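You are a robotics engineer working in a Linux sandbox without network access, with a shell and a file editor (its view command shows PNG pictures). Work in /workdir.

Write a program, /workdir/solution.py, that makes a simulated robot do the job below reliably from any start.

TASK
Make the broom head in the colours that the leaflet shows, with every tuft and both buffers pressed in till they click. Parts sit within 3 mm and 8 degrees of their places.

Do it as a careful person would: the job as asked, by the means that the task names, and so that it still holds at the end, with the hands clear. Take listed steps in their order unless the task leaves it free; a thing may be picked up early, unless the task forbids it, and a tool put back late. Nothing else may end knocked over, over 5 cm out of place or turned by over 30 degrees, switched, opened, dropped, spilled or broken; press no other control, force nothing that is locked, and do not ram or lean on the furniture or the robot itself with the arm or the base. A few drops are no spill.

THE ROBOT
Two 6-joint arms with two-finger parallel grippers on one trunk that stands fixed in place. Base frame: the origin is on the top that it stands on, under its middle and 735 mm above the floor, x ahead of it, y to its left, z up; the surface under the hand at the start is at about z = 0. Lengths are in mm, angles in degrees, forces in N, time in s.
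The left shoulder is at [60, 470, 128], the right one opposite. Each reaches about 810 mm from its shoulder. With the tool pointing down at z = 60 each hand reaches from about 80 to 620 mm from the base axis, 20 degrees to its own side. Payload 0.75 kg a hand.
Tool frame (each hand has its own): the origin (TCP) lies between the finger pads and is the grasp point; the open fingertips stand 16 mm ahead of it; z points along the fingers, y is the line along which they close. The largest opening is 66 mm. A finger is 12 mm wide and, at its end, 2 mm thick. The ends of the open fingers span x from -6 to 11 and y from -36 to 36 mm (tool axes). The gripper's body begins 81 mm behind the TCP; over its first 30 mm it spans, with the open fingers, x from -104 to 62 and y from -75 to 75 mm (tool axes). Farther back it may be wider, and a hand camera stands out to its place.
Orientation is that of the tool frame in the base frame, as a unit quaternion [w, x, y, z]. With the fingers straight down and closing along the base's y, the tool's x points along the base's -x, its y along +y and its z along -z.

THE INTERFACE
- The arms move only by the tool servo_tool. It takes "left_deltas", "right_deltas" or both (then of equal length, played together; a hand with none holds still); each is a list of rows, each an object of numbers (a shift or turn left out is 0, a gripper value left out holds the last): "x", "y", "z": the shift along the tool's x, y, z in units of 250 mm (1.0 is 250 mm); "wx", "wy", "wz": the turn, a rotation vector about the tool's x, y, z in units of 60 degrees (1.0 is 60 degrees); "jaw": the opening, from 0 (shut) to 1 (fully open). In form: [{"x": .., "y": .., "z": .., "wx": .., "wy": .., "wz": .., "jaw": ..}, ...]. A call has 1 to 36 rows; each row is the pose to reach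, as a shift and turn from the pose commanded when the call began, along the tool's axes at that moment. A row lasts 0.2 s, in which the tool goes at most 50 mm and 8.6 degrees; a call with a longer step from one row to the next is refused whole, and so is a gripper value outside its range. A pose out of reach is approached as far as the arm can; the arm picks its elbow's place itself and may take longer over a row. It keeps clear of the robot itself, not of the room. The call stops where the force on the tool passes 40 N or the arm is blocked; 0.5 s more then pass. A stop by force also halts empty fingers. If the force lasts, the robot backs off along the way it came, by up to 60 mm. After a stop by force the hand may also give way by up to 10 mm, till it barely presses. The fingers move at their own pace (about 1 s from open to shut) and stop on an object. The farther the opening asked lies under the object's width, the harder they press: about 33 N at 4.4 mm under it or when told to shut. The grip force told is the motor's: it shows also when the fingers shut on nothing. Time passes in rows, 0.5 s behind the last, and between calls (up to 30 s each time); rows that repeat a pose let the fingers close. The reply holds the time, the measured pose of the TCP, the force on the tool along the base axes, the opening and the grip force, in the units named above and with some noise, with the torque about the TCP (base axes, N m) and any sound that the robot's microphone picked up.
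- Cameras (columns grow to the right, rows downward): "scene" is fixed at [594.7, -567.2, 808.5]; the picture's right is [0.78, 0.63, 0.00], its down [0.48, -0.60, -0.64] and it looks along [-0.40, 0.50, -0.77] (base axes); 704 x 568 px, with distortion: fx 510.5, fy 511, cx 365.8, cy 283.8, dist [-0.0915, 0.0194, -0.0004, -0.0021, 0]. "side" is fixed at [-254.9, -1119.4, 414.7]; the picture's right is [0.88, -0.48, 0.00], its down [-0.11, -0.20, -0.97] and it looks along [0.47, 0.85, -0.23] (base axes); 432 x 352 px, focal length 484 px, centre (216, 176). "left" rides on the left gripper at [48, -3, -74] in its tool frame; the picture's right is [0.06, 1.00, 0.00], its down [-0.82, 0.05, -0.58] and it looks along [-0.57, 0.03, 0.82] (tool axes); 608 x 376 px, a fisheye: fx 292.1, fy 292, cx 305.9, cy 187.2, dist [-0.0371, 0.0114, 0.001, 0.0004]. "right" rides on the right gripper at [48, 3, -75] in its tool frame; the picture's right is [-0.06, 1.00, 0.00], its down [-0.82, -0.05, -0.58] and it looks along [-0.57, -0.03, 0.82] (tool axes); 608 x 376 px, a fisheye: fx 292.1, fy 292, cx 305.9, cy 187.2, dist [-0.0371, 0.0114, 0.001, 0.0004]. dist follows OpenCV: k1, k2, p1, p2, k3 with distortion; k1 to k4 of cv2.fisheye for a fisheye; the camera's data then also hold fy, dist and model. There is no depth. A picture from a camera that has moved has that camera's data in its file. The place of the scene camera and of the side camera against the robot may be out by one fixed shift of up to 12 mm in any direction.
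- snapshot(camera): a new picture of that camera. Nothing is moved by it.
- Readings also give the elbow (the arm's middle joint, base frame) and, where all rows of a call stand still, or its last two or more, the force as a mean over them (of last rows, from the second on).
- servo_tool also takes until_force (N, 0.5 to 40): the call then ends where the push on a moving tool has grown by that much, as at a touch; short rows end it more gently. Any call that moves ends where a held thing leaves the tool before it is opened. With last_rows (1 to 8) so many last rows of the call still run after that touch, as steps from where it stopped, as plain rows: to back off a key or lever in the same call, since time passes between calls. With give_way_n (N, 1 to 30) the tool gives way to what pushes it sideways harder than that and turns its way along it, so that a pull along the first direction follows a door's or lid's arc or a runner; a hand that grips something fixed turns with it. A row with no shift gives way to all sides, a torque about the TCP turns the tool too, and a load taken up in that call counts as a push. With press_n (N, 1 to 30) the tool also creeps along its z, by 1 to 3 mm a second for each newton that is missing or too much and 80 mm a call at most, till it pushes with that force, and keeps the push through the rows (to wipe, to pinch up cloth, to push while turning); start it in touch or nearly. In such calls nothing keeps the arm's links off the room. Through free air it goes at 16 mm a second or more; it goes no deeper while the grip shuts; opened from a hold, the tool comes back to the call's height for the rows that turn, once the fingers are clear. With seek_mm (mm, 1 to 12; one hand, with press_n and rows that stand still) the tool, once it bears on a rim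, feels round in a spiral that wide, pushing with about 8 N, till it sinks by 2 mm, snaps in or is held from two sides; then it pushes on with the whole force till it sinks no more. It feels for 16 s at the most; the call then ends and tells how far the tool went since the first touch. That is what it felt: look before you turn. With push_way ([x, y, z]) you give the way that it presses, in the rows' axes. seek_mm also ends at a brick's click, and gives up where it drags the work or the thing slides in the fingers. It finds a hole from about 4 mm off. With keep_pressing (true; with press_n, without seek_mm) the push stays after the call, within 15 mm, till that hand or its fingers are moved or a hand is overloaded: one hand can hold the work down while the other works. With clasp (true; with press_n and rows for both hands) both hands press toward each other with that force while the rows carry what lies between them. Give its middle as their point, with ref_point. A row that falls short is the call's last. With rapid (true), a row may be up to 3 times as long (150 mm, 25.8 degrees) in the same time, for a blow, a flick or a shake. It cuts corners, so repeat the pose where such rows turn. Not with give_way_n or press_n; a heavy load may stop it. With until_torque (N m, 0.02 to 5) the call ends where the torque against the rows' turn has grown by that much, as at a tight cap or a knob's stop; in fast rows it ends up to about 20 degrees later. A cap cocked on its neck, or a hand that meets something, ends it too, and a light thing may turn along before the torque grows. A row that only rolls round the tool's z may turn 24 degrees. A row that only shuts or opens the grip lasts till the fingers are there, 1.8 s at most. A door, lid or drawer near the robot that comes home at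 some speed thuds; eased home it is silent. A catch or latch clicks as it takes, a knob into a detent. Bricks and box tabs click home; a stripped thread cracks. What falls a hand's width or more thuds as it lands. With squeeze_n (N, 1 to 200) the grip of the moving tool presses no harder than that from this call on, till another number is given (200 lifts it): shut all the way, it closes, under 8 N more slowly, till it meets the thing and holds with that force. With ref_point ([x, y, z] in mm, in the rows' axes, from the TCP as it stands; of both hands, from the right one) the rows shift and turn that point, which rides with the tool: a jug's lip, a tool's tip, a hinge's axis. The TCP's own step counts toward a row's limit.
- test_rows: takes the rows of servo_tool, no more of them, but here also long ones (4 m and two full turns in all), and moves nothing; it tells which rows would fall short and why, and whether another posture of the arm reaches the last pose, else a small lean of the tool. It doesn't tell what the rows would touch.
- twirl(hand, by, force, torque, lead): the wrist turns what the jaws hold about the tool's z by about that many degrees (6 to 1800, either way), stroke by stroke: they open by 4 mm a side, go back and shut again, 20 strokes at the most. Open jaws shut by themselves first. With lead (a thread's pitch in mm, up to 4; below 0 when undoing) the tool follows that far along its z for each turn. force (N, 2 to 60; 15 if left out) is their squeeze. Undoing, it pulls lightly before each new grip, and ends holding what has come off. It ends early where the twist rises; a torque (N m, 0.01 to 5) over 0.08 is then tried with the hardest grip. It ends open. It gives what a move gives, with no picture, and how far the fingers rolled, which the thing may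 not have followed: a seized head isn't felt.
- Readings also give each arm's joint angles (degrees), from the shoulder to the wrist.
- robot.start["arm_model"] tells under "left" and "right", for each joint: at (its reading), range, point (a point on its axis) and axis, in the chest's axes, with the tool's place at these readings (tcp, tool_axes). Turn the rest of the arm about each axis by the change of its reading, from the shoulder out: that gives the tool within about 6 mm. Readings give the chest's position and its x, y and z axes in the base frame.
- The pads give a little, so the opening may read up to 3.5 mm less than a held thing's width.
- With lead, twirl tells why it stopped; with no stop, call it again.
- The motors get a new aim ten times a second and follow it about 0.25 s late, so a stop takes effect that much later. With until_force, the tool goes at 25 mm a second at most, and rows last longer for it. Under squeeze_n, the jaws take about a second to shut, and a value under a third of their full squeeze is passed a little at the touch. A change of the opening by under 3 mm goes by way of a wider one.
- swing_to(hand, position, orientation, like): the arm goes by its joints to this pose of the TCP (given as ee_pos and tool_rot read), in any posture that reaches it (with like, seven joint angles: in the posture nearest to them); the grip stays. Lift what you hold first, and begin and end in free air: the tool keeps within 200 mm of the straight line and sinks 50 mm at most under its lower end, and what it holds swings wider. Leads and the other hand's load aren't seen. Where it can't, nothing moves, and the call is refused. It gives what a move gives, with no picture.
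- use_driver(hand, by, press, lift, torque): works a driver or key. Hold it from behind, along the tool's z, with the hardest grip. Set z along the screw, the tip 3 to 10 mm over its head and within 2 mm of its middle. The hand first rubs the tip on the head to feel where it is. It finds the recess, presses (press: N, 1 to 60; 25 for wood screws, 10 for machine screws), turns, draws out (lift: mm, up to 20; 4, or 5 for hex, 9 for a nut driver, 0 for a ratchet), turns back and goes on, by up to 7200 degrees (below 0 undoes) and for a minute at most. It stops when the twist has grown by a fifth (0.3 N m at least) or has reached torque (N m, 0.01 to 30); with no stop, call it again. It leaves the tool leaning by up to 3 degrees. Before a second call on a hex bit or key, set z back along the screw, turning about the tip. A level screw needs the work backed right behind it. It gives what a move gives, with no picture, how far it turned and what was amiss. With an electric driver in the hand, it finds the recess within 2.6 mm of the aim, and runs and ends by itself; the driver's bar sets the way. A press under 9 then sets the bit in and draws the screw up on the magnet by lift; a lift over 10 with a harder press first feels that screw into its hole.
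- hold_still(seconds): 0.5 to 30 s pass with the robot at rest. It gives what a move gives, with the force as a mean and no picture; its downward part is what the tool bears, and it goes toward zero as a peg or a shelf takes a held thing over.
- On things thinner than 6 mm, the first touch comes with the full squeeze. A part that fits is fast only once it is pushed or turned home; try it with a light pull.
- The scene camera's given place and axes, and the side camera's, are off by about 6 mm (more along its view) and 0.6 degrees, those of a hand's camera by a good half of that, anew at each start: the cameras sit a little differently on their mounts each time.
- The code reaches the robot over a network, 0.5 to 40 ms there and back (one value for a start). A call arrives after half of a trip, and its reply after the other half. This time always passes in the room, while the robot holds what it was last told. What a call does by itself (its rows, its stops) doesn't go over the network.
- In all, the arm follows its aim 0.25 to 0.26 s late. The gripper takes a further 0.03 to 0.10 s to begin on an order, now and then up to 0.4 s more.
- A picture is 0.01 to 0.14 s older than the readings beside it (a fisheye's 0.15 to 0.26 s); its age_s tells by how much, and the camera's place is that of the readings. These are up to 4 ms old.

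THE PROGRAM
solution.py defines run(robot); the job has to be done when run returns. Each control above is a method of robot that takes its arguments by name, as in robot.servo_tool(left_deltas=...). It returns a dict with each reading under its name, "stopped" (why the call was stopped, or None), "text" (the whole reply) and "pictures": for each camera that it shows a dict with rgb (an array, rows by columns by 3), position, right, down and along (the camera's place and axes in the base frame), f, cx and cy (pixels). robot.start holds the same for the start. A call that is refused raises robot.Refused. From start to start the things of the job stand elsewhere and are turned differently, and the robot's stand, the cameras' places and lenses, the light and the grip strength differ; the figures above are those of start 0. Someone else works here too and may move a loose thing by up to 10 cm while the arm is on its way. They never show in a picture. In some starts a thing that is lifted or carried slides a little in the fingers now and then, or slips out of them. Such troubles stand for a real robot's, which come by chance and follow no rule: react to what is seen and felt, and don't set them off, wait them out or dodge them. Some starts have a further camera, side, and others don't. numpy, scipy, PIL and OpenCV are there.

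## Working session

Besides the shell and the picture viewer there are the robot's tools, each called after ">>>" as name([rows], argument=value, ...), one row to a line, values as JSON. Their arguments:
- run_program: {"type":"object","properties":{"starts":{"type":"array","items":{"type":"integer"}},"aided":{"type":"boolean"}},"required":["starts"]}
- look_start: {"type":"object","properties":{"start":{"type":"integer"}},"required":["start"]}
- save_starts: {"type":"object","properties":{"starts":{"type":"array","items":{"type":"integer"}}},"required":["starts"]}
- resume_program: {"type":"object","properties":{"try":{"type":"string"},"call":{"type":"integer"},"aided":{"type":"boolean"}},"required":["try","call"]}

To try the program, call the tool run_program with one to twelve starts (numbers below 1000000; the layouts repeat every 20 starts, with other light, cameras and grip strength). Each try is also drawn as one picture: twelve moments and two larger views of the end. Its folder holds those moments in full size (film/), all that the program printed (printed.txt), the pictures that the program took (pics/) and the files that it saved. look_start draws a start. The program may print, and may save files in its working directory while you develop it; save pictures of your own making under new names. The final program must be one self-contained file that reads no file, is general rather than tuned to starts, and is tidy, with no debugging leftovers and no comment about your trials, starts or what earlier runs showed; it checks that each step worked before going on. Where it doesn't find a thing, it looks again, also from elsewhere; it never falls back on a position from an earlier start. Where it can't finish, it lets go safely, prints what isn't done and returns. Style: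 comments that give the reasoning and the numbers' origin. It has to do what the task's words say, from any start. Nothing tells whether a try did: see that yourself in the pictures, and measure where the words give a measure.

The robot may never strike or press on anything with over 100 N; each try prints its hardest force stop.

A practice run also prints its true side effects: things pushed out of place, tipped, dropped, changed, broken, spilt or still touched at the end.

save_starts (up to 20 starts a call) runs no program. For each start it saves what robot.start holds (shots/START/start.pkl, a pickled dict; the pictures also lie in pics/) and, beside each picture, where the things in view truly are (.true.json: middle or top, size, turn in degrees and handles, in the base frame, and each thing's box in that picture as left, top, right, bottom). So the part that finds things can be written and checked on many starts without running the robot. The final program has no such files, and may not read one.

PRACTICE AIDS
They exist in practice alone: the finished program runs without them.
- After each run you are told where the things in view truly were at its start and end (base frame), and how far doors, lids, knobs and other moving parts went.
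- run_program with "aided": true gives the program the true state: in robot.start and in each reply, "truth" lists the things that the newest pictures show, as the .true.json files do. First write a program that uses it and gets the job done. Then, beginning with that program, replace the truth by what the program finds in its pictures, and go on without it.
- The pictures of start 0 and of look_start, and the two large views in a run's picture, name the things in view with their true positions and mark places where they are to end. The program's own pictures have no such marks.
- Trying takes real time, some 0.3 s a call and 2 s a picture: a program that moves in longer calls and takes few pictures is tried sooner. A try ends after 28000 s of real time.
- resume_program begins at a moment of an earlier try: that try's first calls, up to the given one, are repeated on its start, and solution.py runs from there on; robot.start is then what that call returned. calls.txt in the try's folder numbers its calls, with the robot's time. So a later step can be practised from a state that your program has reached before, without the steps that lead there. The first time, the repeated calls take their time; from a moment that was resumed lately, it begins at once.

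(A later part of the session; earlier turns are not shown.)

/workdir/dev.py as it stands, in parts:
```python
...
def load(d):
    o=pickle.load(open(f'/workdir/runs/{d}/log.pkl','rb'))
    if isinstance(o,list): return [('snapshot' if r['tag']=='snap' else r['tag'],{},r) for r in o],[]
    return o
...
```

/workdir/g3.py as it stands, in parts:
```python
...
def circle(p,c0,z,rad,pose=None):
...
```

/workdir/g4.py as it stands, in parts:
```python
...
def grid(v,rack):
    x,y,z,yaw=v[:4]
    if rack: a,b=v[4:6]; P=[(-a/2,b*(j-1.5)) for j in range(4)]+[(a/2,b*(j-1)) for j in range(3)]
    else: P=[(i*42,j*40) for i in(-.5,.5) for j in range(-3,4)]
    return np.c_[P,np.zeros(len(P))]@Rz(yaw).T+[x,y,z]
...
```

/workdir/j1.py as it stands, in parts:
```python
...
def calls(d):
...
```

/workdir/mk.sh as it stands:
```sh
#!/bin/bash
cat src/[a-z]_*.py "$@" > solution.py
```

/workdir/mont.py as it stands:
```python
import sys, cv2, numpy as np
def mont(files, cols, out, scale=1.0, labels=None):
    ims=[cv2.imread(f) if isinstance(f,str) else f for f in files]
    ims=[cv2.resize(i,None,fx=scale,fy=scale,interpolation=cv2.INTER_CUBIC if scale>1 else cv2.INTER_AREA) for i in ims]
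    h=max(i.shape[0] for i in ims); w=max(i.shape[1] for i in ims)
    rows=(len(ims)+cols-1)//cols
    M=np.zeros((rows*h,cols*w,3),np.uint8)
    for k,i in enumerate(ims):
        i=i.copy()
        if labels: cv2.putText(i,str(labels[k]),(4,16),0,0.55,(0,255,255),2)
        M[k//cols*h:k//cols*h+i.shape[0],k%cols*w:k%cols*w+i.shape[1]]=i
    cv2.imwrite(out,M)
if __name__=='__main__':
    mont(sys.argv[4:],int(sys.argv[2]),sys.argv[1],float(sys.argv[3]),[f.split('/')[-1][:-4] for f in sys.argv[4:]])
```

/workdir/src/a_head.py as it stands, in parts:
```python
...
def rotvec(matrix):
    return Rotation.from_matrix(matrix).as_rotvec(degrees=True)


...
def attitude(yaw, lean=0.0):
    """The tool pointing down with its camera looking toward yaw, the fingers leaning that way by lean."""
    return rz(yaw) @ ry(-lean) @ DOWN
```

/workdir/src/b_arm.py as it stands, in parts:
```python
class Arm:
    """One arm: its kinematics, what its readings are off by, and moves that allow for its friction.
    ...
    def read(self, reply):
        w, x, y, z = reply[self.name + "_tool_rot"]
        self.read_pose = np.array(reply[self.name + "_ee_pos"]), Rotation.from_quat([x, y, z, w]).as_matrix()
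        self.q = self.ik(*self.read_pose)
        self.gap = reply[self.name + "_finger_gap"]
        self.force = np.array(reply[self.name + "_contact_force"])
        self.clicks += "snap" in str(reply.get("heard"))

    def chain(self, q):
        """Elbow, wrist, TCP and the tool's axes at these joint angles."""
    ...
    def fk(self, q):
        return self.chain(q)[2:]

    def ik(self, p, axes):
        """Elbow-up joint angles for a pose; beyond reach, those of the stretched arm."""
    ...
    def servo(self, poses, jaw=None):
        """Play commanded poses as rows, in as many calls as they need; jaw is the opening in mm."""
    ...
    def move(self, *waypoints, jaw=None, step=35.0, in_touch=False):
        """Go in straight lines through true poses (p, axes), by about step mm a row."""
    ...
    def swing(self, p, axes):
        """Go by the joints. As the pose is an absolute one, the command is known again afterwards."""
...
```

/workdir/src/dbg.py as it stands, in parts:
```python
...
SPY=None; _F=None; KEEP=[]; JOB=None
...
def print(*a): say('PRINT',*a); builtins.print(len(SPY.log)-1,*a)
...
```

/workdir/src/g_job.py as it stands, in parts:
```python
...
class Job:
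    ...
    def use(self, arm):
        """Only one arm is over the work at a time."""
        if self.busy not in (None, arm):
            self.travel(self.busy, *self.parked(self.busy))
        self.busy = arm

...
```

```bash
cd /workdir && python3 - <<'E'
from dev import *
L,K=load('010_start0')
for i in range(128,146):
    r=L[i][2]
    if 'right_ee_pos' in r: print(i,L[i][0][:5],r['right_ee_pos'],r['right_tool_rot'],r['right_joint angles'],'|',r['left_ee_pos'],r['left_joint angles'])
print(L[133][2].keys()); p=L[133][2]['pictures']['left']; print({k:v for k,v in p.items() if k!='rgb'})
class R: start=L[0][2]
a=Arm(R,'left'); D=[]; E=[]
for n,k,r in L[5:]:
    if 'left_ee_pos' in r:
        a.read(r); j=np.array(r['left_joint angles']); q=np.array([-j[0],j[1]-78.8,j[3]-11.2,-j[4],j[5],-j[6]]); D.append(a.q-q); E.append(np.r_[a.fk(q)[0]-a.read_pose[0],rotvec(a.fk(q)[1]@a.read_pose[1].T)])
np.set_printoptions(precision=3)
print(np.mean(D,0),np.std(D,0)); print(np.mean(E,0),np.std(E,0))
print(a.links,a.shoulder)
E
```

```text
128 servo [297.1, -453.8, 284.1] [-0.009, 0.032, 0.999, -0.01] [4.7, -21.3, 0.0, 100.8, -1.1, 101.7, 8.2] | [388.4, 357.5, 90.6] [24.6, -1.2, 0.0, 119.9, -12.4, 53.5, 62.7]
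129 servo [297.1, -453.8, 284.1] [-0.009, 0.033, 0.999, -0.01] [4.7, -21.3, 0.0, 100.8, -1.1, 101.7, 8.2] | [389.8, 358.7, 81.1] [24.2, -0.1, 0.0, 120.6, -12.5, 51.7, 63.1]
130 servo [296.8, -454.3, 284.2] [-0.009, 0.033, 0.999, -0.01] [4.7, -21.3, 0.0, 100.8, -1.1, 101.7, 8.2] | [389.6, 360.1, 79.8] [24.2, 0.1, 0.0, 120.6, -12.8, 51.9, 63.5]
131 servo [296.5, -454.4, 284.0] [-0.009, 0.033, 0.999, -0.01] [4.7, -21.4, 0.0, 100.9, -1.1, 101.7, 8.3] | [280.5, 3.2, 188.2] [61.6, 23.5, 0.0, 66.0, 8.2, 78.6, -27.9]
132 hold_ [296.5, -454.5, 284.0] [-0.009, 0.033, 0.999, -0.01] [4.7, -21.4, 0.0, 100.9, -1.1, 101.7, 8.3] | [280.5, 3.0, 188.3] [61.6, 23.6, 0.0, 66.0, 8.2, 78.6, -27.9]
134 servo [296.4, -454.5, 284.0] [-0.009, 0.034, 0.999, -0.01] [4.7, -21.4, 0.0, 100.9, -1.0, 101.7, 8.3] | [278.8, 0.3, 137.9] [62.9, 25.0, 0.0, 73.1, 5.8, 70.3, -27.5]
135 hold_ [296.4, -454.5, 284.0] [-0.009, 0.034, 0.999, -0.01] [4.7, -21.4, 0.0, 100.9, -1.0, 101.7, 8.3] | [278.7, 0.3, 137.7] [62.9, 25.0, 0.0, 73.2, 5.8, 70.3, -27.5]
137 servo [296.3, -454.6, 284.0] [-0.009, 0.034, 0.999, -0.01] [4.7, -21.4, 0.0, 100.9, -1.0, 101.7, 8.3] | [279.4, -5.8, 112.9] [64.1, 30.6, 0.0, 68.0, 3.0, 74.9, -25.8]
138 servo [296.3, -454.6, 284.0] [-0.009, 0.034, 0.999, -0.01] [4.6, -21.4, 0.0, 100.9, -1.0, 101.7, 8.3] | [278.6, -5.3, 107.9] [64.1, 30.8, 0.0, 68.6, 3.2, 74.2, -25.8]
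139 servo [296.3, -454.6, 284.0] [-0.009, 0.034, 0.999, -0.01] [4.6, -21.4, 0.0, 100.9, -1.0, 101.7, 8.3] | [279.5, -4.5, 105.6] [64.1, 30.8, 0.0, 69.0, 2.9, 73.8, -25.6]
140 servo [296.2, -454.4, 284.0] [-0.009, 0.034, 0.999, -0.01] [4.6, -21.4, 0.0, 100.9, -1.0, 101.7, 8.3] | [278.7, -4.6, 105.9] [64.1, 30.8, 0.0, 69.0, 3.2, 73.9, -25.5]
141 servo [296.2, -454.4, 284.0] [-0.009, 0.034, 0.999, -0.01] [4.6, -21.4, 0.0, 100.9, -1.0, 101.7, 8.3] | [279.5, -6.1, 107.7] [64.1, 30.8, 0.0, 68.7, 3.1, 73.8, -25.5]
142 servo [296.2, -454.4, 284.0] [-0.009, 0.034, 0.999, -0.01] [4.6, -21.4, 0.0, 100.9, -1.0, 101.7, 8.3] | [280.9, -4.2, 106.7] [63.8, 30.8, 0.0, 68.9, 3.2, 73.9, -25.7]
143 servo [296.2, -454.4, 284.0] [-0.009, 0.034, 0.999, -0.01] [4.6, -21.4, 0.0, 100.9, -1.0, 101.7, 8.3] | [280.4, -4.3, 106.8] [63.9, 30.7, 0.0, 68.9, 3.2, 74.0, -25.6]
144 servo [296.1, -454.5, 284.0] [-0.009, 0.034, 0.999, -0.01] [4.6, -21.4, 0.0, 100.9, -1.0, 101.7, 8.3] | [279.2, -8.1, 102.5] [64.3, 30.6, 0.0, 70.2, 3.0, 71.5, -25.6]
145 servo [296.1, -454.5, 284.0] [-0.009, 0.035, 0.999, -0.01] [4.6, -21.4, 0.0, 101.0, -1.0, 101.7, 8.3] | [278.1, -8.6, 94.8] [64.5, 31.2, 0.0, 70.5, 3.0, 70.9, -25.6]
dict_keys(['stopped', 'text', 'taken', 'truth', 'pictures'])
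{'position': array([278.9,  68. , 249. ]), 'right': array([ 1.  ,  0.08, -0.05]), 'down': array([ 0.09, -0.65,  0.76]), 'along': array([ 0.03, -0.76, -0.65]), 'f': 292.1, 'cx': 305.9, 'cy': 187.2, 'fy': 292.0, 'dist': array([-0.04,  0.01,  0.  ,  0.  ]), 'model': 'fisheye', 'age_s': 0.156}
[-0.024  0.044 -0.041  0.008 -0.052 -0.066] [0.06  0.051 0.068 0.065 0.078 0.079]
[-0.306  0.241  0.066  0.01   0.036 -0.046] [0.234 0.23  0.248 0.067 0.077 0.061]
[305.904 300.059 199.749] [ 59.812 470.224 128.   ]
```

```bash
cd /workdir && sed -i 's/^            if h+._ee_pos. in r: a.read(r)/            if h+"_ee_pos" in r: a.read(r); j=np.array(r[h+"_joint angles"]); a.q=np.array([-a.side*j[0],j[1]-78.8,j[3]-11.2,-a.side*j[4],j[5],-a.side*j[6]])/' j1.py && cat > j2.py <<'E'
from j1 import *
import matplotlib; matplotlib.use('Agg'); import matplotlib.pyplot as plt
fig,ax=plt.subplots(4,6,figsize=(20,12))
for row,(d,h) in enumerate((('010_start0','left'),('010_start0','right'),('010_start9','left'),('010_start14','right'))):
    C=[c for c in calls(d) if c['h']==h and c['rows'] is not None and not c['stopped']]
    class R: start=load(d)[0][0][2]
    a=Arm(R,h)
    for c in C:
        z=a.fk(c['q'])[0][2]
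        if z<105 : continue
        el,wr,p,_=a.chain(c['q']); r=np.linalg.norm((wr-a.shoulder)[:2]); r3=np.linalg.norm((wr-el)[:2])
        rows=np.vstack([c['c0'],c['rows']])
        for j in range(6):
            dd=np.diff(rows[:,j]); dd=dd[np.abs(dd)>0.02]
            if not len(dd): continue
            k=len(dd)-1
            while k>0 and dd[k-1]*dd[-1]>0: k-=1
            run=dd[k:].sum(); dq=c['q'][j]-c['q0'][j]
            if (k==0 and abs(dq)>.25) or abs(run)>3: ax[row,j].plot(r if j<2 else r3 if j==2 else abs(dd[-1]),c['c'][j]-c['q'][j],'r' if run>0 else 'b',marker='.' if len(rows)>3 else 'x',ms=5)
    for j in range(6): ax[row,j].grid(); ax[row,j].set_title(f'{d} {h} q{j+1}')
plt.tight_layout(); plt.savefig('v/a.png',dpi=75)
E
python3 j2.py
```

```text
Traceback (most recent call last):
  File "/workdir/j2.py", line 2, in <module>
    import matplotlib; matplotlib.use('Agg'); import matplotlib.pyplot as plt
    ^^^^^^^^^^^^^^^^^
ModuleNotFoundError: No module named 'matplotlib'
```

View /workdir/v/a.png

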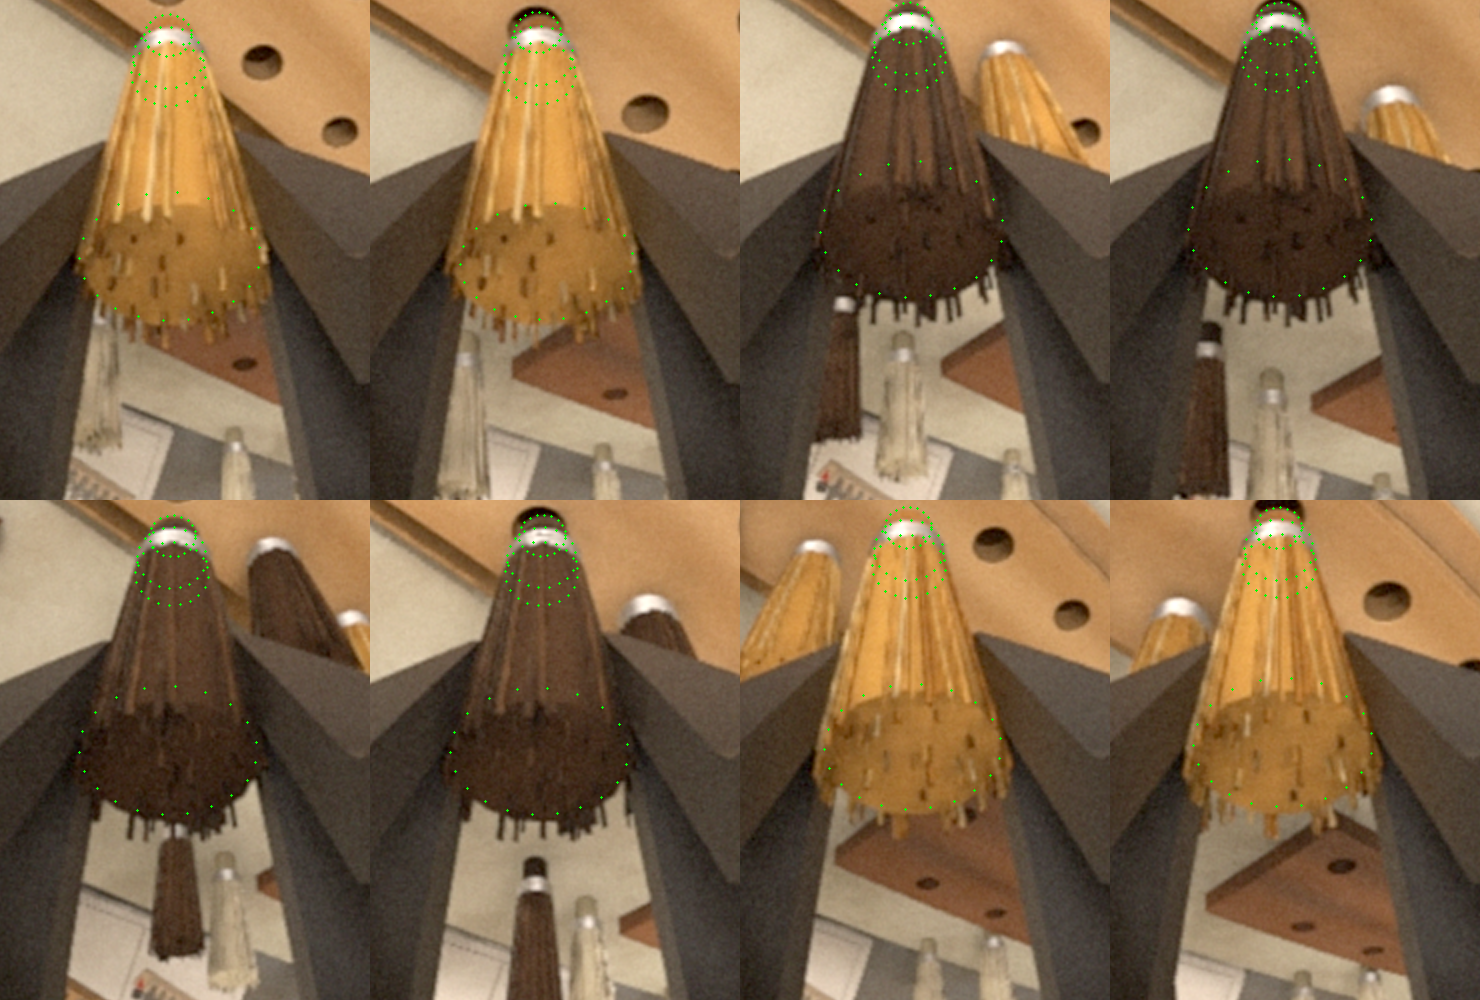

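```bash
cd /workdir && cat > j2.py <<'E'
from j1 import *
ims=[]
for row,(d,h) in enumerate((('010_start0','left'),('010_start0','right'),('010_start9','left'),('010_start14','right'))):
    C=[c for c in calls(d) if c['h']==h and c['rows'] is not None and not c['stopped']]
    class R: start=load(d)[0][0][2]
    a=Arm(R,h); I=[np.full((260,250,3),255,np.uint8) for j in range(6)]
    for j,im in enumerate(I):
        for v in np.arange(-2.5,1.1,.5): y=int(70-v*70); cv2.line(im,(0,y),(250,y),(0,0,0) if v==0 else (210,210,210))
        cv2.putText(im,f'{d[4:]} {h} q{j+1}',(3,252),0,.45,(0,0,0)); im[:,-1]=0
    for c in C:
        z=a.fk(c['q'])[0][2]
        if z<105 : continue
        el,wr,p,_=a.chain(c['q']); r=np.linalg.norm((wr-a.shoulder)[:2]); r3=np.linalg.norm((wr-el)[:2])
        rows=np.vstack([c['c0'],c['rows']])
        for j in range(6):
            dd=np.diff(rows[:,j]); dd=dd[np.abs(dd)>0.02]
            if not len(dd): continue
            k=len(dd)-1
            while k>0 and dd[k-1]*dd[-1]>0: k-=1
            run=dd[k:].sum(); dq=c['q'][j]-c['q0'][j]
            if (k==0 and abs(dq)>.25) or abs(run)>3:
                x=(r-100)/500 if j<2 else (r3-150)/160 if j==2 else abs(dd[-1])/6
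                cv2.circle(I[j],(int(5+x*240),int(70-70*(c['c'][j]-c['q'][j]))),2,(0,0,255) if run>0 else (255,0,0),-1 if len(rows)>3 else 1)
    ims+=I
mont(ims,6,'v/a.png')
E
python3 j2.py
```

```text
(no output)
```

View /workdir/v/a.png

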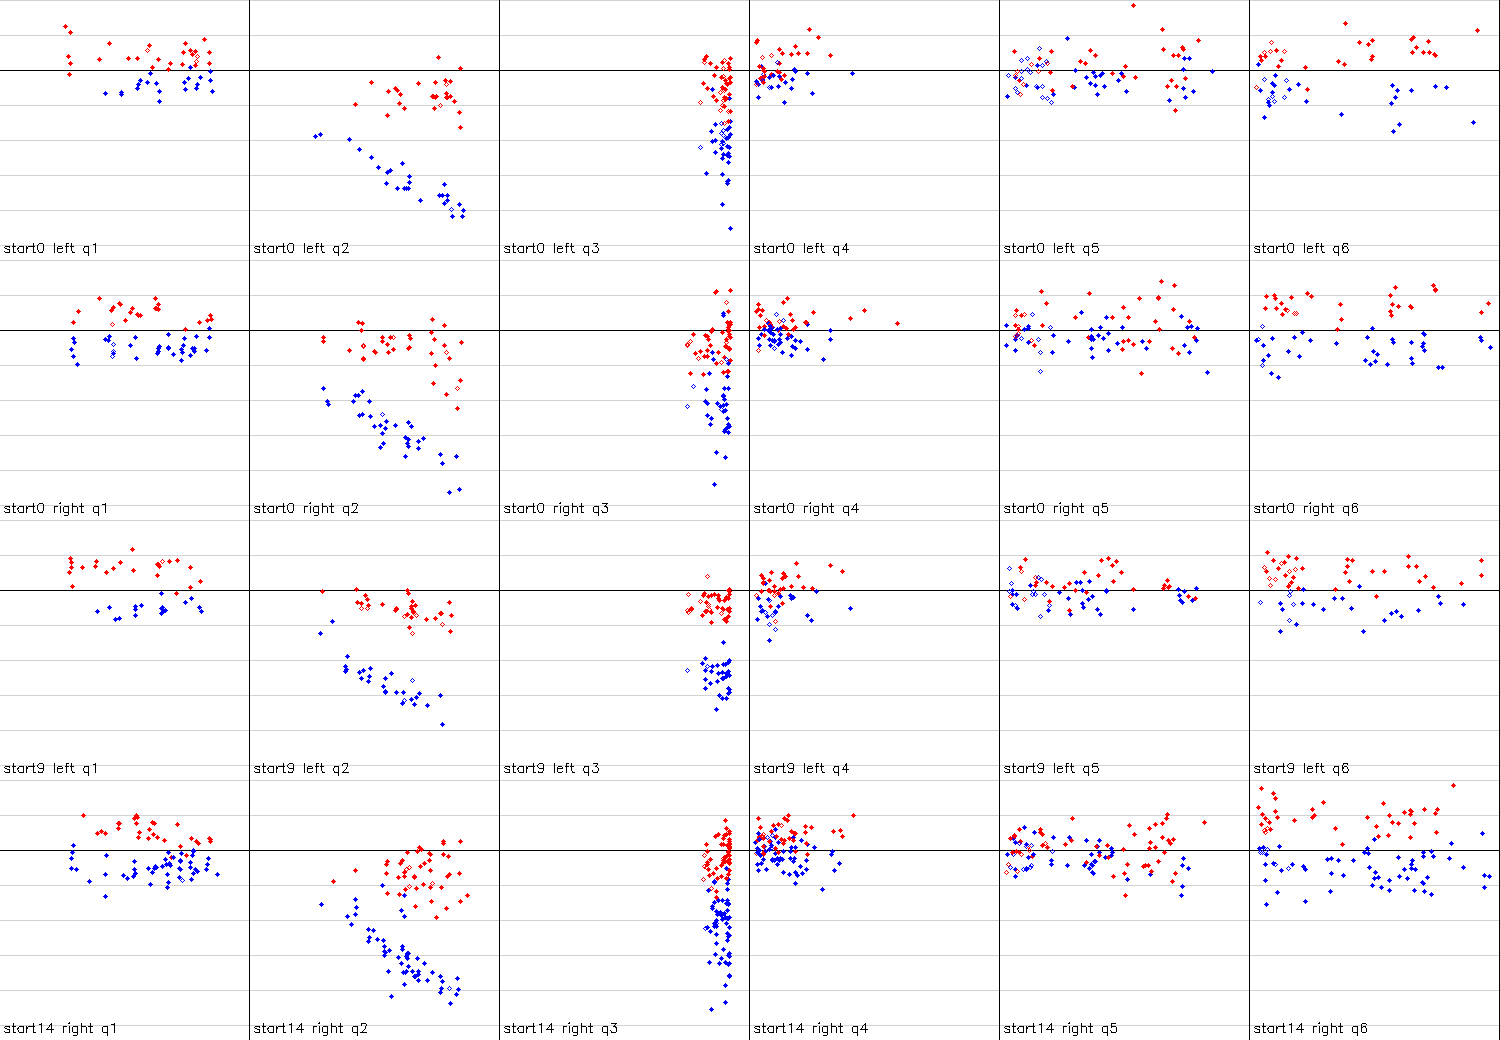

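```bash
cd /workdir && cat > x1.py <<'E'

def run(robot):
    a=Arm(robot,'left'); a.swing(np.array([280,0,190.]),attitude(-90,14)); a.move((np.array([280,0,150.]),attitude(-90,14)))
    def J(r): j=np.array(r['left_joint angles']); return np.array([-j[0],j[1]-78.8,j[3]-11.2,-j[4],j[5],-j[6]])
    c=a.ik(*a.command); c0=c.copy(); f=open('probe.txt','w'); np.set_printoptions(precision=2,linewidth=220,floatmode='fixed',sign=' ',suppress=True)
    def step(d):
        nonlocal c
        c=c+d; a.servo([a.fk(c)]*2); r=SPY.log[-1][2]
        builtins.print(c-c0,'J',J(r)-c0,'p',np.array(r['left_ee_pos'])-a.fk(c0)[0],file=f,flush=True)
    for k in range(5): step(0)
    for j,s in ((4,.1),(3,.1),(0,.1),(2,.25),(1,.3)):
        builtins.print('joint',j+1,file=f)
        for d in [s]*7+[-s]*10+[s]*4: step(np.eye(6)[j]*d)
E
./mk.sh x1.py src/dbg.py
```

```text
(no output)
```

>>> resume_program(try="010_start0", call=2)

```text
start 0: the program ran to its end; ended at 107 s after 112 calls; force stops 0; side effects: none; picture: runs/011_start0/film.png
truly, at the start (base frame, mm): cream tuft middle [442.0, 222.0, 52.0], turned -105.0 degrees; cream tuft middle [431.0, 50.0, 52.0], turned -146.0 degrees; cream tuft middle [492.0, -181.0, 52.0], turned 169.0 degrees; cream tuft middle [389.0, 356.0, 52.0], turned -37.0 degrees; cream tuft middle [277.0, 340.0, 52.0], turned -142.0 degrees; cream tuft middle [489.0, 203.0, 52.0], turned -110.0 degrees; golden tuft middle [475.0, -134.0, 52.0], turned 113.0 degrees; golden tuft middle [426.0, -136.0, 52.0], turned 140.0 degrees; golden tuft middle [291.0, -349.0, 52.0], turned -60.0 degrees; golden tuft middle [508.0, -299.0, 52.0], turned -86.0 degrees; dark brown tuft middle [419.0, 3.0, 52.0], turned 23.0 degrees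; dark brown tuft middle [422.0, -411.0, 52.0], turned 90.0 degrees; dark brown tuft middle [336.0, -424.0, 52.0], turned -122.0 degrees; dark brown tuft middle [322.0, 185.0, 52.0], turned -77.0 degrees; rubber buffer middle [288.0, 245.0, 20.0], turned -88.0 degrees; rubber buffer middle [316.0, -281.0, 20.0], turned 147.0 degrees
truly, at the end (base frame, mm): cream tuft middle [442.0, 222.0, 52.0], turned -105.0 degrees; cream tuft middle [431.0, 50.0, 52.0], turned -146.0 degrees; cream tuft middle [492.0, -181.0, 52.0], turned 169.0 degrees; cream tuft middle [389.0, 356.0, 52.0], turned -37.0 degrees; cream tuft middle [277.0, 340.0, 52.0], turned -142.0 degrees; cream tuft middle [489.0, 203.0, 52.0], turned -110.0 degrees; golden tuft middle [475.0, -134.0, 52.0], turned 113.0 degrees; golden tuft middle [426.0, -136.0, 52.0], turned 140.0 degrees; golden tuft middle [291.0, -349.0, 52.0], turned -60.0 degrees; golden tuft middle [508.0, -299.0, 52.0], turned -86.0 degrees; dark brown tuft middle [419.0, 3.0, 52.0], turned 23.0 degrees; dark brown tuft middle [422.0, -411.0, 52.0], turned 90.0 degrees; dark brown tuft middle [336.0, -424.0, 52.0], turned -122.0 degrees; dark brown tuft middle [322.0, 185.0, 52.0], turned -77.0 degrees; rubber buffer middle [288.0, 245.0, 20.0], turned -88.0 degrees; rubber buffer middle [316.0, -281.0, 20.0], turned 147.0 degrees
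```

```bash
cd /workdir && cat runs/011*/probe.txt | sed 's/  */ /g'; sed -n 1,8p runs/010_start0/calls.txt; sed -n 138,141p runs/010_start0/calls.txt
```

```text
[ 0.00 0.00 0.00 0.00 0.00 0.00] J [-0.12 0.31 0.62 0.20 -0.19 -0.37] p [-0.79 1.26 -7.14]
[ 0.00 0.00 0.00 0.00 0.00 0.00] J [-0.12 0.41 0.62 0.20 -0.19 -0.37] p [-0.79 1.36 -7.34]
[ 0.00 0.00 0.00 0.00 0.00 0.00] J [-0.12 0.41 0.72 0.20 -0.19 -0.37] p [-0.79 1.26 -7.54]
[ 0.00 0.00 0.00 0.00 0.00 0.00] J [-0.12 0.41 0.72 0.20 -0.19 -0.37] p [-0.69 1.26 -7.74]
[ 0.00 0.00 0.00 0.00 0.00 0.00] J [-0.02 0.41 0.72 0.20 -0.19 -0.37] p [-0.69 1.36 -7.94]
joint 5
[ 0.00 0.00 0.00 0.00 0.10 0.00] J [-0.02 0.41 0.72 0.20 -0.29 -0.37] p [-0.89 1.56 -8.04]
[ 0.00 0.00 0.00 0.00 0.20 0.00] J [-0.02 0.51 0.82 0.10 0.31 -0.07] p [-2.29 3.26 -9.64]
[ 0.00 0.00 0.00 0.00 0.30 0.00] J [-0.02 0.51 0.82 0.00 0.31 -0.07] p [-2.29 3.16 -9.64]
[ 0.00 0.00 0.00 0.00 0.40 0.00] J [-0.02 0.51 0.82 0.00 0.31 -0.07] p [-2.29 3.06 -9.74]
[ 0.00 0.00 0.00 0.00 0.50 0.00] J [-0.02 0.51 0.82 0.00 0.21 -0.07] p [-2.09 2.76 -9.74]
[ 0.00 0.00 0.00 0.00 0.60 0.00] J [-0.02 0.51 0.82 0.20 0.31 -0.07] p [-1.79 3.36 -9.94]
[ 0.00 0.00 0.00 0.00 0.70 0.00] J [-0.02 0.51 0.82 0.20 0.31 -0.07] p [ -1.89 3.46 -10.04]
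[ 0.00 0.00 0.00 0.00 0.60 0.00] J [-0.02 0.51 0.82 0.20 0.31 -0.07] p [ -1.89 3.46 -10.14]
[ 0.00 0.00 0.00 0.00 0.50 0.00] J [-0.02 0.51 0.82 0.20 0.51 -0.07] p [ -2.09 3.96 -10.54]
[ 0.00 0.00 0.00 0.00 0.40 0.00] J [-0.02 0.61 0.82 0.20 0.51 -0.07] p [ -2.09 3.96 -10.54]
[ 0.00 0.00 0.00 0.00 0.30 0.00] J [-0.02 0.61 0.82 0.20 0.41 -0.07] p [ -2.09 3.66 -10.44]
[ 0.00 0.00 0.00 0.00 0.20 0.00] J [-0.02 0.61 0.82 0.20 0.41 -0.07] p [ -1.99 3.56 -10.44]
[ 0.00 0.00 0.00 0.00 0.10 0.00] J [-0.02 0.61 0.72 0.20 0.41 -0.07] p [ -1.99 3.46 -10.44]
[ 0.00 0.00 0.00 0.00 0.00 0.00] J [-0.02 0.61 0.72 0.10 0.41 -0.07] p [ -2.09 3.46 -10.44]
[ 0.00 0.00 0.00 0.00 -0.10 0.00] J [-0.02 0.61 0.72 0.10 -0.19 -0.07] p [ -0.79 1.46 -10.04]
[ 0.00 0.00 0.00 0.00 -0.20 0.00] J [-0.02 0.61 0.72 0.10 -0.19 -0.07] p [ -0.79 1.46 -10.14]
[ 0.00 0.00 0.00 0.00 -0.30 0.00] J [-0.02 0.61 0.72 0.10 -0.19 -0.07] p [ -0.79 1.46 -10.24]
[ 0.00 0.00 0.00 0.00 -0.20 0.00] J [-0.02 0.61 0.72 0.10 -0.19 -0.07] p [ -0.79 1.46 -10.14]
[ 0.00 0.00 0.00 0.00 -0.10 0.00] J [-0.02 0.61 0.72 0.10 -0.29 -0.07] p [ -0.69 1.26 -10.24]
[ 0.00 0.00 0.00 0.00 0.00 0.00] J [-0.02 0.61 0.72 0.10 -0.29 -0.07] p [ -0.69 1.26 -10.34]
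[ 0.00 0.00 0.00 0.00 0.10 0.00] J [-0.02 0.61 0.72 0.00 0.01 -0.07] p [ -1.69 2.06 -10.34]
joint 4
[ 0.00 0.00 0.00 0.10 0.10 0.00] J [-0.02 0.61 0.72 0.00 0.11 -0.07] p [ -1.79 2.06 -10.34]
[ 0.00 0.00 0.00 0.20 0.10 0.00] J [-0.02 0.61 0.72 0.20 0.11 -0.07] p [ -0.99 2.36 -10.54]
[ 0.00 0.00 0.00 0.30 0.10 0.00] J [-0.02 0.61 0.72 0.20 0.01 -0.07] p [ -0.99 2.36 -10.54]
[ 0.00 0.00 0.00 0.40 0.10 0.00] J [-0.02 0.71 0.72 0.20 0.01 -0.07] p [ -0.99 2.36 -10.54]
[ 0.00 0.00 0.00 0.50 0.10 0.00] J [-0.02 0.71 0.72 0.20 0.01 -0.07] p [ -0.89 2.36 -10.64]
[ 0.00 0.00 0.00 0.60 0.10 0.00] J [-0.02 0.71 0.72 0.50 0.01 -0.07] p [ 0.11 2.56 -10.64]
[ 0.00 0.00 0.00 0.70 0.10 0.00] J [-0.02 0.71 0.72 0.50 0.01 -0.07] p [ 0.11 2.56 -10.74]
[ 0.00 0.00 0.00 0.60 0.10 0.00] J [-0.02 0.71 0.72 0.50 0.01 -0.07] p [ 0.21 2.56 -10.74]
[ 0.00 0.00 0.00 0.50 0.10 0.00] J [-0.02 0.71 0.72 0.50 -0.09 -0.07] p [ 0.41 2.26 -10.84]
[ 0.00 0.00 0.00 0.40 0.10 0.00] J [-0.02 0.71 0.72 0.50 -0.09 -0.07] p [ 0.31 2.36 -10.94]
[ 0.00 0.00 0.00 0.30 0.10 0.00] J [-0.02 0.71 0.72 0.50 -0.09 -0.07] p [ 0.41 2.46 -11.04]
[ 0.00 0.00 0.00 0.20 0.10 0.00] J [-0.02 0.71 0.72 0.40 0.31 -0.07] p [ -0.99 3.66 -11.34]
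[ 0.00 0.00 0.00 0.10 0.10 0.00] J [-0.02 0.71 0.72 0.40 0.31 -0.07] p [ -0.99 3.56 -11.24]
[ 0.00 0.00 0.00 0.00 0.10 0.00] J [-0.02 0.71 0.72 0.40 0.31 -0.07] p [ -0.99 3.46 -11.24]
[ 0.00 0.00 0.00 -0.10 0.10 0.00] J [-0.02 0.71 0.72 0.30 0.31 -0.07] p [ -0.99 3.36 -11.24]
[ 0.00 0.00 0.00 -0.20 0.10 0.00] J [-0.02 0.71 0.72 -0.20 0.11 -0.07] p [ -2.39 1.86 -10.84]
[ 0.00 0.00 0.00 -0.30 0.10 0.00] J [-0.02 0.71 0.72 -0.20 0.11 -0.07] p [ -2.39 1.86 -10.94]
[ 0.00 0.00 0.00 -0.20 0.10 0.00] J [-0.02 0.71 0.72 -0.20 0.11 -0.07] p [ -2.39 1.86 -10.94]
[ 0.00 0.00 0.00 -0.10 0.10 0.00] J [-0.02 0.71 0.72 -0.20 0.11 -0.07] p [ -2.39 1.86 -10.94]
[ 0.00 0.00 0.00 0.00 0.10 0.00] J [-0.02 0.71 0.72 0.10 0.11 -0.07] p [ -1.39 2.16 -11.04]
[ 0.00 0.00 0.00 0.10 0.10 0.00] J [-0.02 0.71 0.62 0.10 0.11 -0.07] p [ -1.39 2.16 -11.04]
joint 1
[ 0.10 0.00 0.00 0.10 0.10 0.00] J [-0.02 0.71 0.62 0.10 0.11 -0.07] p [ -1.39 2.16 -11.04]
[ 0.20 0.00 0.00 0.10 0.10 0.00] J [-0.02 0.81 0.62 0.10 0.11 -0.07] p [ -1.29 2.16 -11.04]
[ 0.30 0.00 0.00 0.10 0.10 0.00] J [-0.02 0.81 0.62 0.10 0.11 -0.07] p [ -1.19 2.16 -11.14]
[ 0.40 0.00 0.00 0.10 0.10 0.00] J [ 0.08 0.81 0.62 0.10 0.11 -0.07] p [ -0.19 2.66 -11.04]
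[ 0.50 0.00 0.00 0.10 0.10 0.00] J [ 0.18 0.81 0.62 0.10 0.11 0.13] p [ 0.41 2.86 -10.84]
[ 0.60 0.00 0.00 0.10 0.10 0.00] J [ 0.38 0.81 0.62 0.00 0.01 0.13] p [ 1.91 3.26 -11.14]
[ 0.70 0.00 0.00 0.10 0.10 0.00] J [ 0.58 0.81 0.72 0.00 0.01 0.13] p [ 3.31 3.96 -11.04]
[ 0.60 0.00 0.00 0.10 0.10 0.00] J [ 0.58 0.81 0.92 0.00 -0.09 0.13] p [ 3.11 4.26 -12.04]
[ 0.50 0.00 0.00 0.10 0.10 0.00] J [ 0.58 0.81 0.92 0.00 -0.09 0.13] p [ 3.11 4.36 -12.14]
[ 0.40 0.00 0.00 0.10 0.10 0.00] J [ 0.58 0.81 0.92 0.30 0.01 0.13] p [ 3.61 5.26 -12.64]
[ 0.30 0.00 0.00 0.10 0.10 0.00] J [ 0.58 0.81 0.92 0.20 0.01 0.13] p [ 3.41 5.16 -12.54]
[ 0.20 0.00 0.00 0.10 0.10 0.00] J [ 0.48 0.81 0.92 0.20 0.11 0.03] p [ 3.31 5.16 -12.44]
[ 0.10 0.00 0.00 0.10 0.10 0.00] J [ 0.48 0.81 0.82 0.10 0.11 0.03] p [ 2.41 4.76 -12.14]
[ 0.00 0.00 0.00 0.10 0.10 0.00] J [ 0.48 0.81 0.82 0.10 0.11 0.03] p [ 2.31 4.66 -12.04]
[-0.10 0.00 0.00 0.10 0.10 0.00] J [ 0.18 0.81 0.82 0.10 0.11 0.03] p [ 0.01 3.56 -12.24]
[-0.20 0.00 0.00 0.10 0.10 0.00] J [ 0.18 0.81 0.82 0.10 0.11 0.03] p [ -0.09 3.56 -12.24]
[-0.30 0.00 0.00 0.10 0.10 0.00] J [ 0.08 0.81 0.82 0.10 0.11 0.03] p [ -0.79 3.06 -12.14]
[-0.20 0.00 0.00 0.10 0.10 0.00] J [ 0.08 0.81 0.82 0.10 0.11 0.03] p [ -0.99 3.06 -12.14]
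[-0.10 0.00 0.00 0.10 0.10 0.00] J [ 0.08 0.81 0.82 0.00 0.11 0.03] p [ -1.09 2.96 -12.04]
[ 0.00 0.00 0.00 0.10 0.10 0.00] J [ 0.08 0.81 0.72 0.30 0.21 0.03] p [ -0.39 3.66 -12.14]
[ 0.10 0.00 0.00 0.10 0.10 0.00] J [ 0.08 0.81 0.72 0.20 0.21 0.03] p [ -0.59 3.46 -12.04]
joint 3
[ 0.10 0.00 0.25 0.10 0.10 0.00] J [ 0.08 0.81 0.72 0.20 0.11 0.03] p [ -0.59 2.96 -11.84]
[ 0.10 0.00 0.50 0.10 0.10 0.00] J [ 0.08 0.81 1.02 0.00 0.01 0.03] p [ -1.09 3.26 -13.44]
[ 0.10 0.00 0.75 0.10 0.10 0.00] J [ 0.08 0.81 1.12 0.20 0.01 0.03] p [ -0.89 3.86 -13.94]
[ 0.10 0.00 1.00 0.10 0.10 0.00] J [ 0.08 0.81 1.52 0.20 -0.19 0.03] p [ -1.49 4.96 -16.54]
[ 0.10 0.00 1.25 0.10 0.10 0.00] J [ 0.08 0.81 1.82 0.20 0.11 0.03] p [ -2.59 6.76 -18.14]
[ 0.10 0.00 1.50 0.10 0.10 0.00] J [ 0.08 0.81 2.12 0.20 -0.09 0.03] p [ -2.59 7.26 -19.74]
[ 0.10 0.00 1.75 0.10 0.10 0.00] J [ 0.08 0.81 2.22 0.10 -0.09 0.03] p [ -3.49 7.96 -20.74]
[ 0.10 0.00 1.50 0.10 0.10 0.00] J [ 0.08 0.81 2.22 0.10 0.21 0.03] p [ -3.79 8.56 -20.94]
[ 0.10 0.00 1.25 0.10 0.10 0.00] J [ 0.08 0.81 2.12 0.10 0.21 0.03] p [ -3.39 8.16 -20.14]
[ 0.10 0.00 1.00 0.10 0.10 0.00] J [ 0.08 0.81 1.82 0.10 0.31 0.13] p [ -3.09 7.36 -18.84]
[ 0.10 0.00 0.75 0.10 0.10 0.00] J [ 0.08 0.81 1.52 0.10 0.31 0.13] p [ -2.39 6.26 -16.94]
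[ 0.10 0.00 0.50 0.10 0.10 0.00] J [ 0.08 0.81 1.12 0.10 0.61 0.13] p [ -2.09 5.46 -14.34]
[ 0.10 0.00 0.25 0.10 0.10 0.00] J [ 0.08 0.81 1.02 0.10 0.41 0.13] p [ -1.79 4.76 -14.34]
[ 0.10 0.00 0.00 0.10 0.10 0.00] J [ 0.08 0.81 1.02 0.10 0.41 0.13] p [ -1.69 4.56 -14.04]
[ 0.10 0.00 -0.25 0.10 0.10 0.00] J [ 0.08 0.81 0.72 0.10 0.31 0.13] p [ -0.79 3.46 -12.14]
[ 0.10 0.00 -0.50 0.10 0.10 0.00] J [ 0.08 0.81 0.52 0.10 0.21 0.13] p [ -0.59 2.46 -11.14]
[ 0.10 0.00 -0.75 0.10 0.10 0.00] J [ 0.08 0.81 0.32 0.00 0.21 0.13] p [ -0.29 1.66 -10.24]
[ 0.10 0.00 -0.50 0.10 0.10 0.00] J [ 0.08 0.81 0.32 0.00 0.21 0.13] p [ -0.19 1.56 -10.04]
[ 0.10 0.00 -0.25 0.10 0.10 0.00] J [ 0.08 0.81 0.52 0.20 0.11 0.13] p [ 0.11 2.36 -11.24]
[ 0.10 0.00 0.00 0.10 0.10 0.00] J [ 0.08 0.81 0.52 0.30 0.21 0.13] p [ 0.11 2.66 -11.34]
[ 0.10 0.00 0.25 0.10 0.10 0.00] J [ 0.08 0.81 0.72 0.10 0.11 0.13] p [ -0.49 2.66 -12.04]
joint 2
[ 0.10 0.30 0.25 0.10 0.10 0.00] J [ 0.08 0.81 0.92 0.20 0.11 0.13] p [ -0.59 3.86 -13.44]
[ 0.10 0.60 0.25 0.10 0.10 0.00] J [ 0.08 0.91 0.92 0.20 -0.19 0.13] p [ 0.01 2.76 -13.54]
[ 0.10 0.90 0.25 0.10 0.10 0.00] J [ 0.08 1.21 0.92 0.30 -0.09 0.13] p [ -0.09 3.36 -16.44]
[ 0.10 1.20 0.25 0.10 0.10 0.00] J [ 0.08 1.41 1.02 0.10 -0.09 0.13] p [ -0.99 3.16 -19.34]
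[ 0.10 1.50 0.25 0.10 0.10 0.00] J [ 0.08 1.91 1.02 0.10 0.01 0.13] p [ -0.89 3.56 -23.54]
[ 0.10 1.80 0.25 0.10 0.10 0.00] J [ 0.08 2.21 1.22 0.20 0.11 0.13] p [ -1.19 4.46 -27.74]
[ 0.10 2.10 0.25 0.10 0.10 0.00] J [ 0.08 2.21 1.22 0.20 -0.19 0.03] p [ -0.79 3.56 -27.54]
[ 0.10 1.80 0.25 0.10 0.10 0.00] J [ 0.08 2.21 1.22 0.20 0.01 0.03] p [ -1.19 4.46 -27.94]
[ 0.10 1.50 0.25 0.10 0.10 0.00] J [ 0.08 2.31 1.22 0.10 0.11 0.03] p [ -1.49 4.56 -27.94]
[ 0.10 1.20 0.25 0.10 0.10 0.00] J [ 0.08 2.31 1.12 0.10 0.11 0.03] p [ -1.39 4.46 -27.64]
[ 0.10 0.90 0.25 0.10 0.10 0.00] J [ 0.08 2.21 1.12 0.10 0.41 0.03] p [ -1.39 4.76 -27.14]
[ 0.10 0.60 0.25 0.10 0.10 0.00] J [ 0.08 2.21 1.02 0.10 0.31 0.03] p [ -1.19 4.46 -26.84]
[ 0.10 0.30 0.25 0.10 0.10 0.00] J [ 0.08 2.11 1.02 0.20 0.21 0.03] p [ -1.29 4.16 -25.34]
[ 0.10 0.00 0.25 0.10 0.10 0.00] J [ 0.08 1.91 1.02 0.20 0.41 0.03] p [ -1.39 4.66 -24.24]
[ 0.10 -0.30 0.25 0.10 0.10 0.00] J [ 0.08 1.81 1.02 0.30 0.51 0.03] p [ -1.19 4.86 -22.44]
[ 0.10 -0.60 0.25 0.10 0.10 0.00] J [ 0.08 1.51 0.92 0.10 0.51 0.03] p [ -1.59 4.46 -19.34]
[ 0.10 -0.90 0.25 0.10 0.10 0.00] J [ 0.08 1.01 0.92 0.20 0.01 0.03] p [ -0.39 3.36 -14.84]
[ 0.10 -0.60 0.25 0.10 0.10 0.00] J [ 0.08 1.01 0.92 0.20 0.21 0.03] p [ -0.69 3.76 -14.54]
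[ 0.10 -0.30 0.25 0.10 0.10 0.00] J [ 0.08 1.01 0.92 0.20 -0.09 0.03] p [ -0.09 2.86 -14.34]
[ 0.10 0.00 0.25 0.10 0.10 0.00] J [ 0.08 1.01 0.92 0.20 -0.09 0.03] p [ -0.19 2.76 -14.34]
[ 0.10 0.30 0.25 0.10 0.10 0.00] J [ 0.08 1.01 0.92 0.10 0.01 0.03] p [ -0.89 2.76 -14.54]
1 1.8 s swing_to
2 3.1 s swing_to
3 6.8 s servo_tool
4 7.8 s hold_still
5 7.8 s snapshot
6 10.6 s servo_tool
7 11.6 s hold_still
8 11.6 s snapshot
138 203.1 s servo_tool
139 204.1 s servo_tool
140 205.0 s servo_tool
141 205.9 s servo_tool
```

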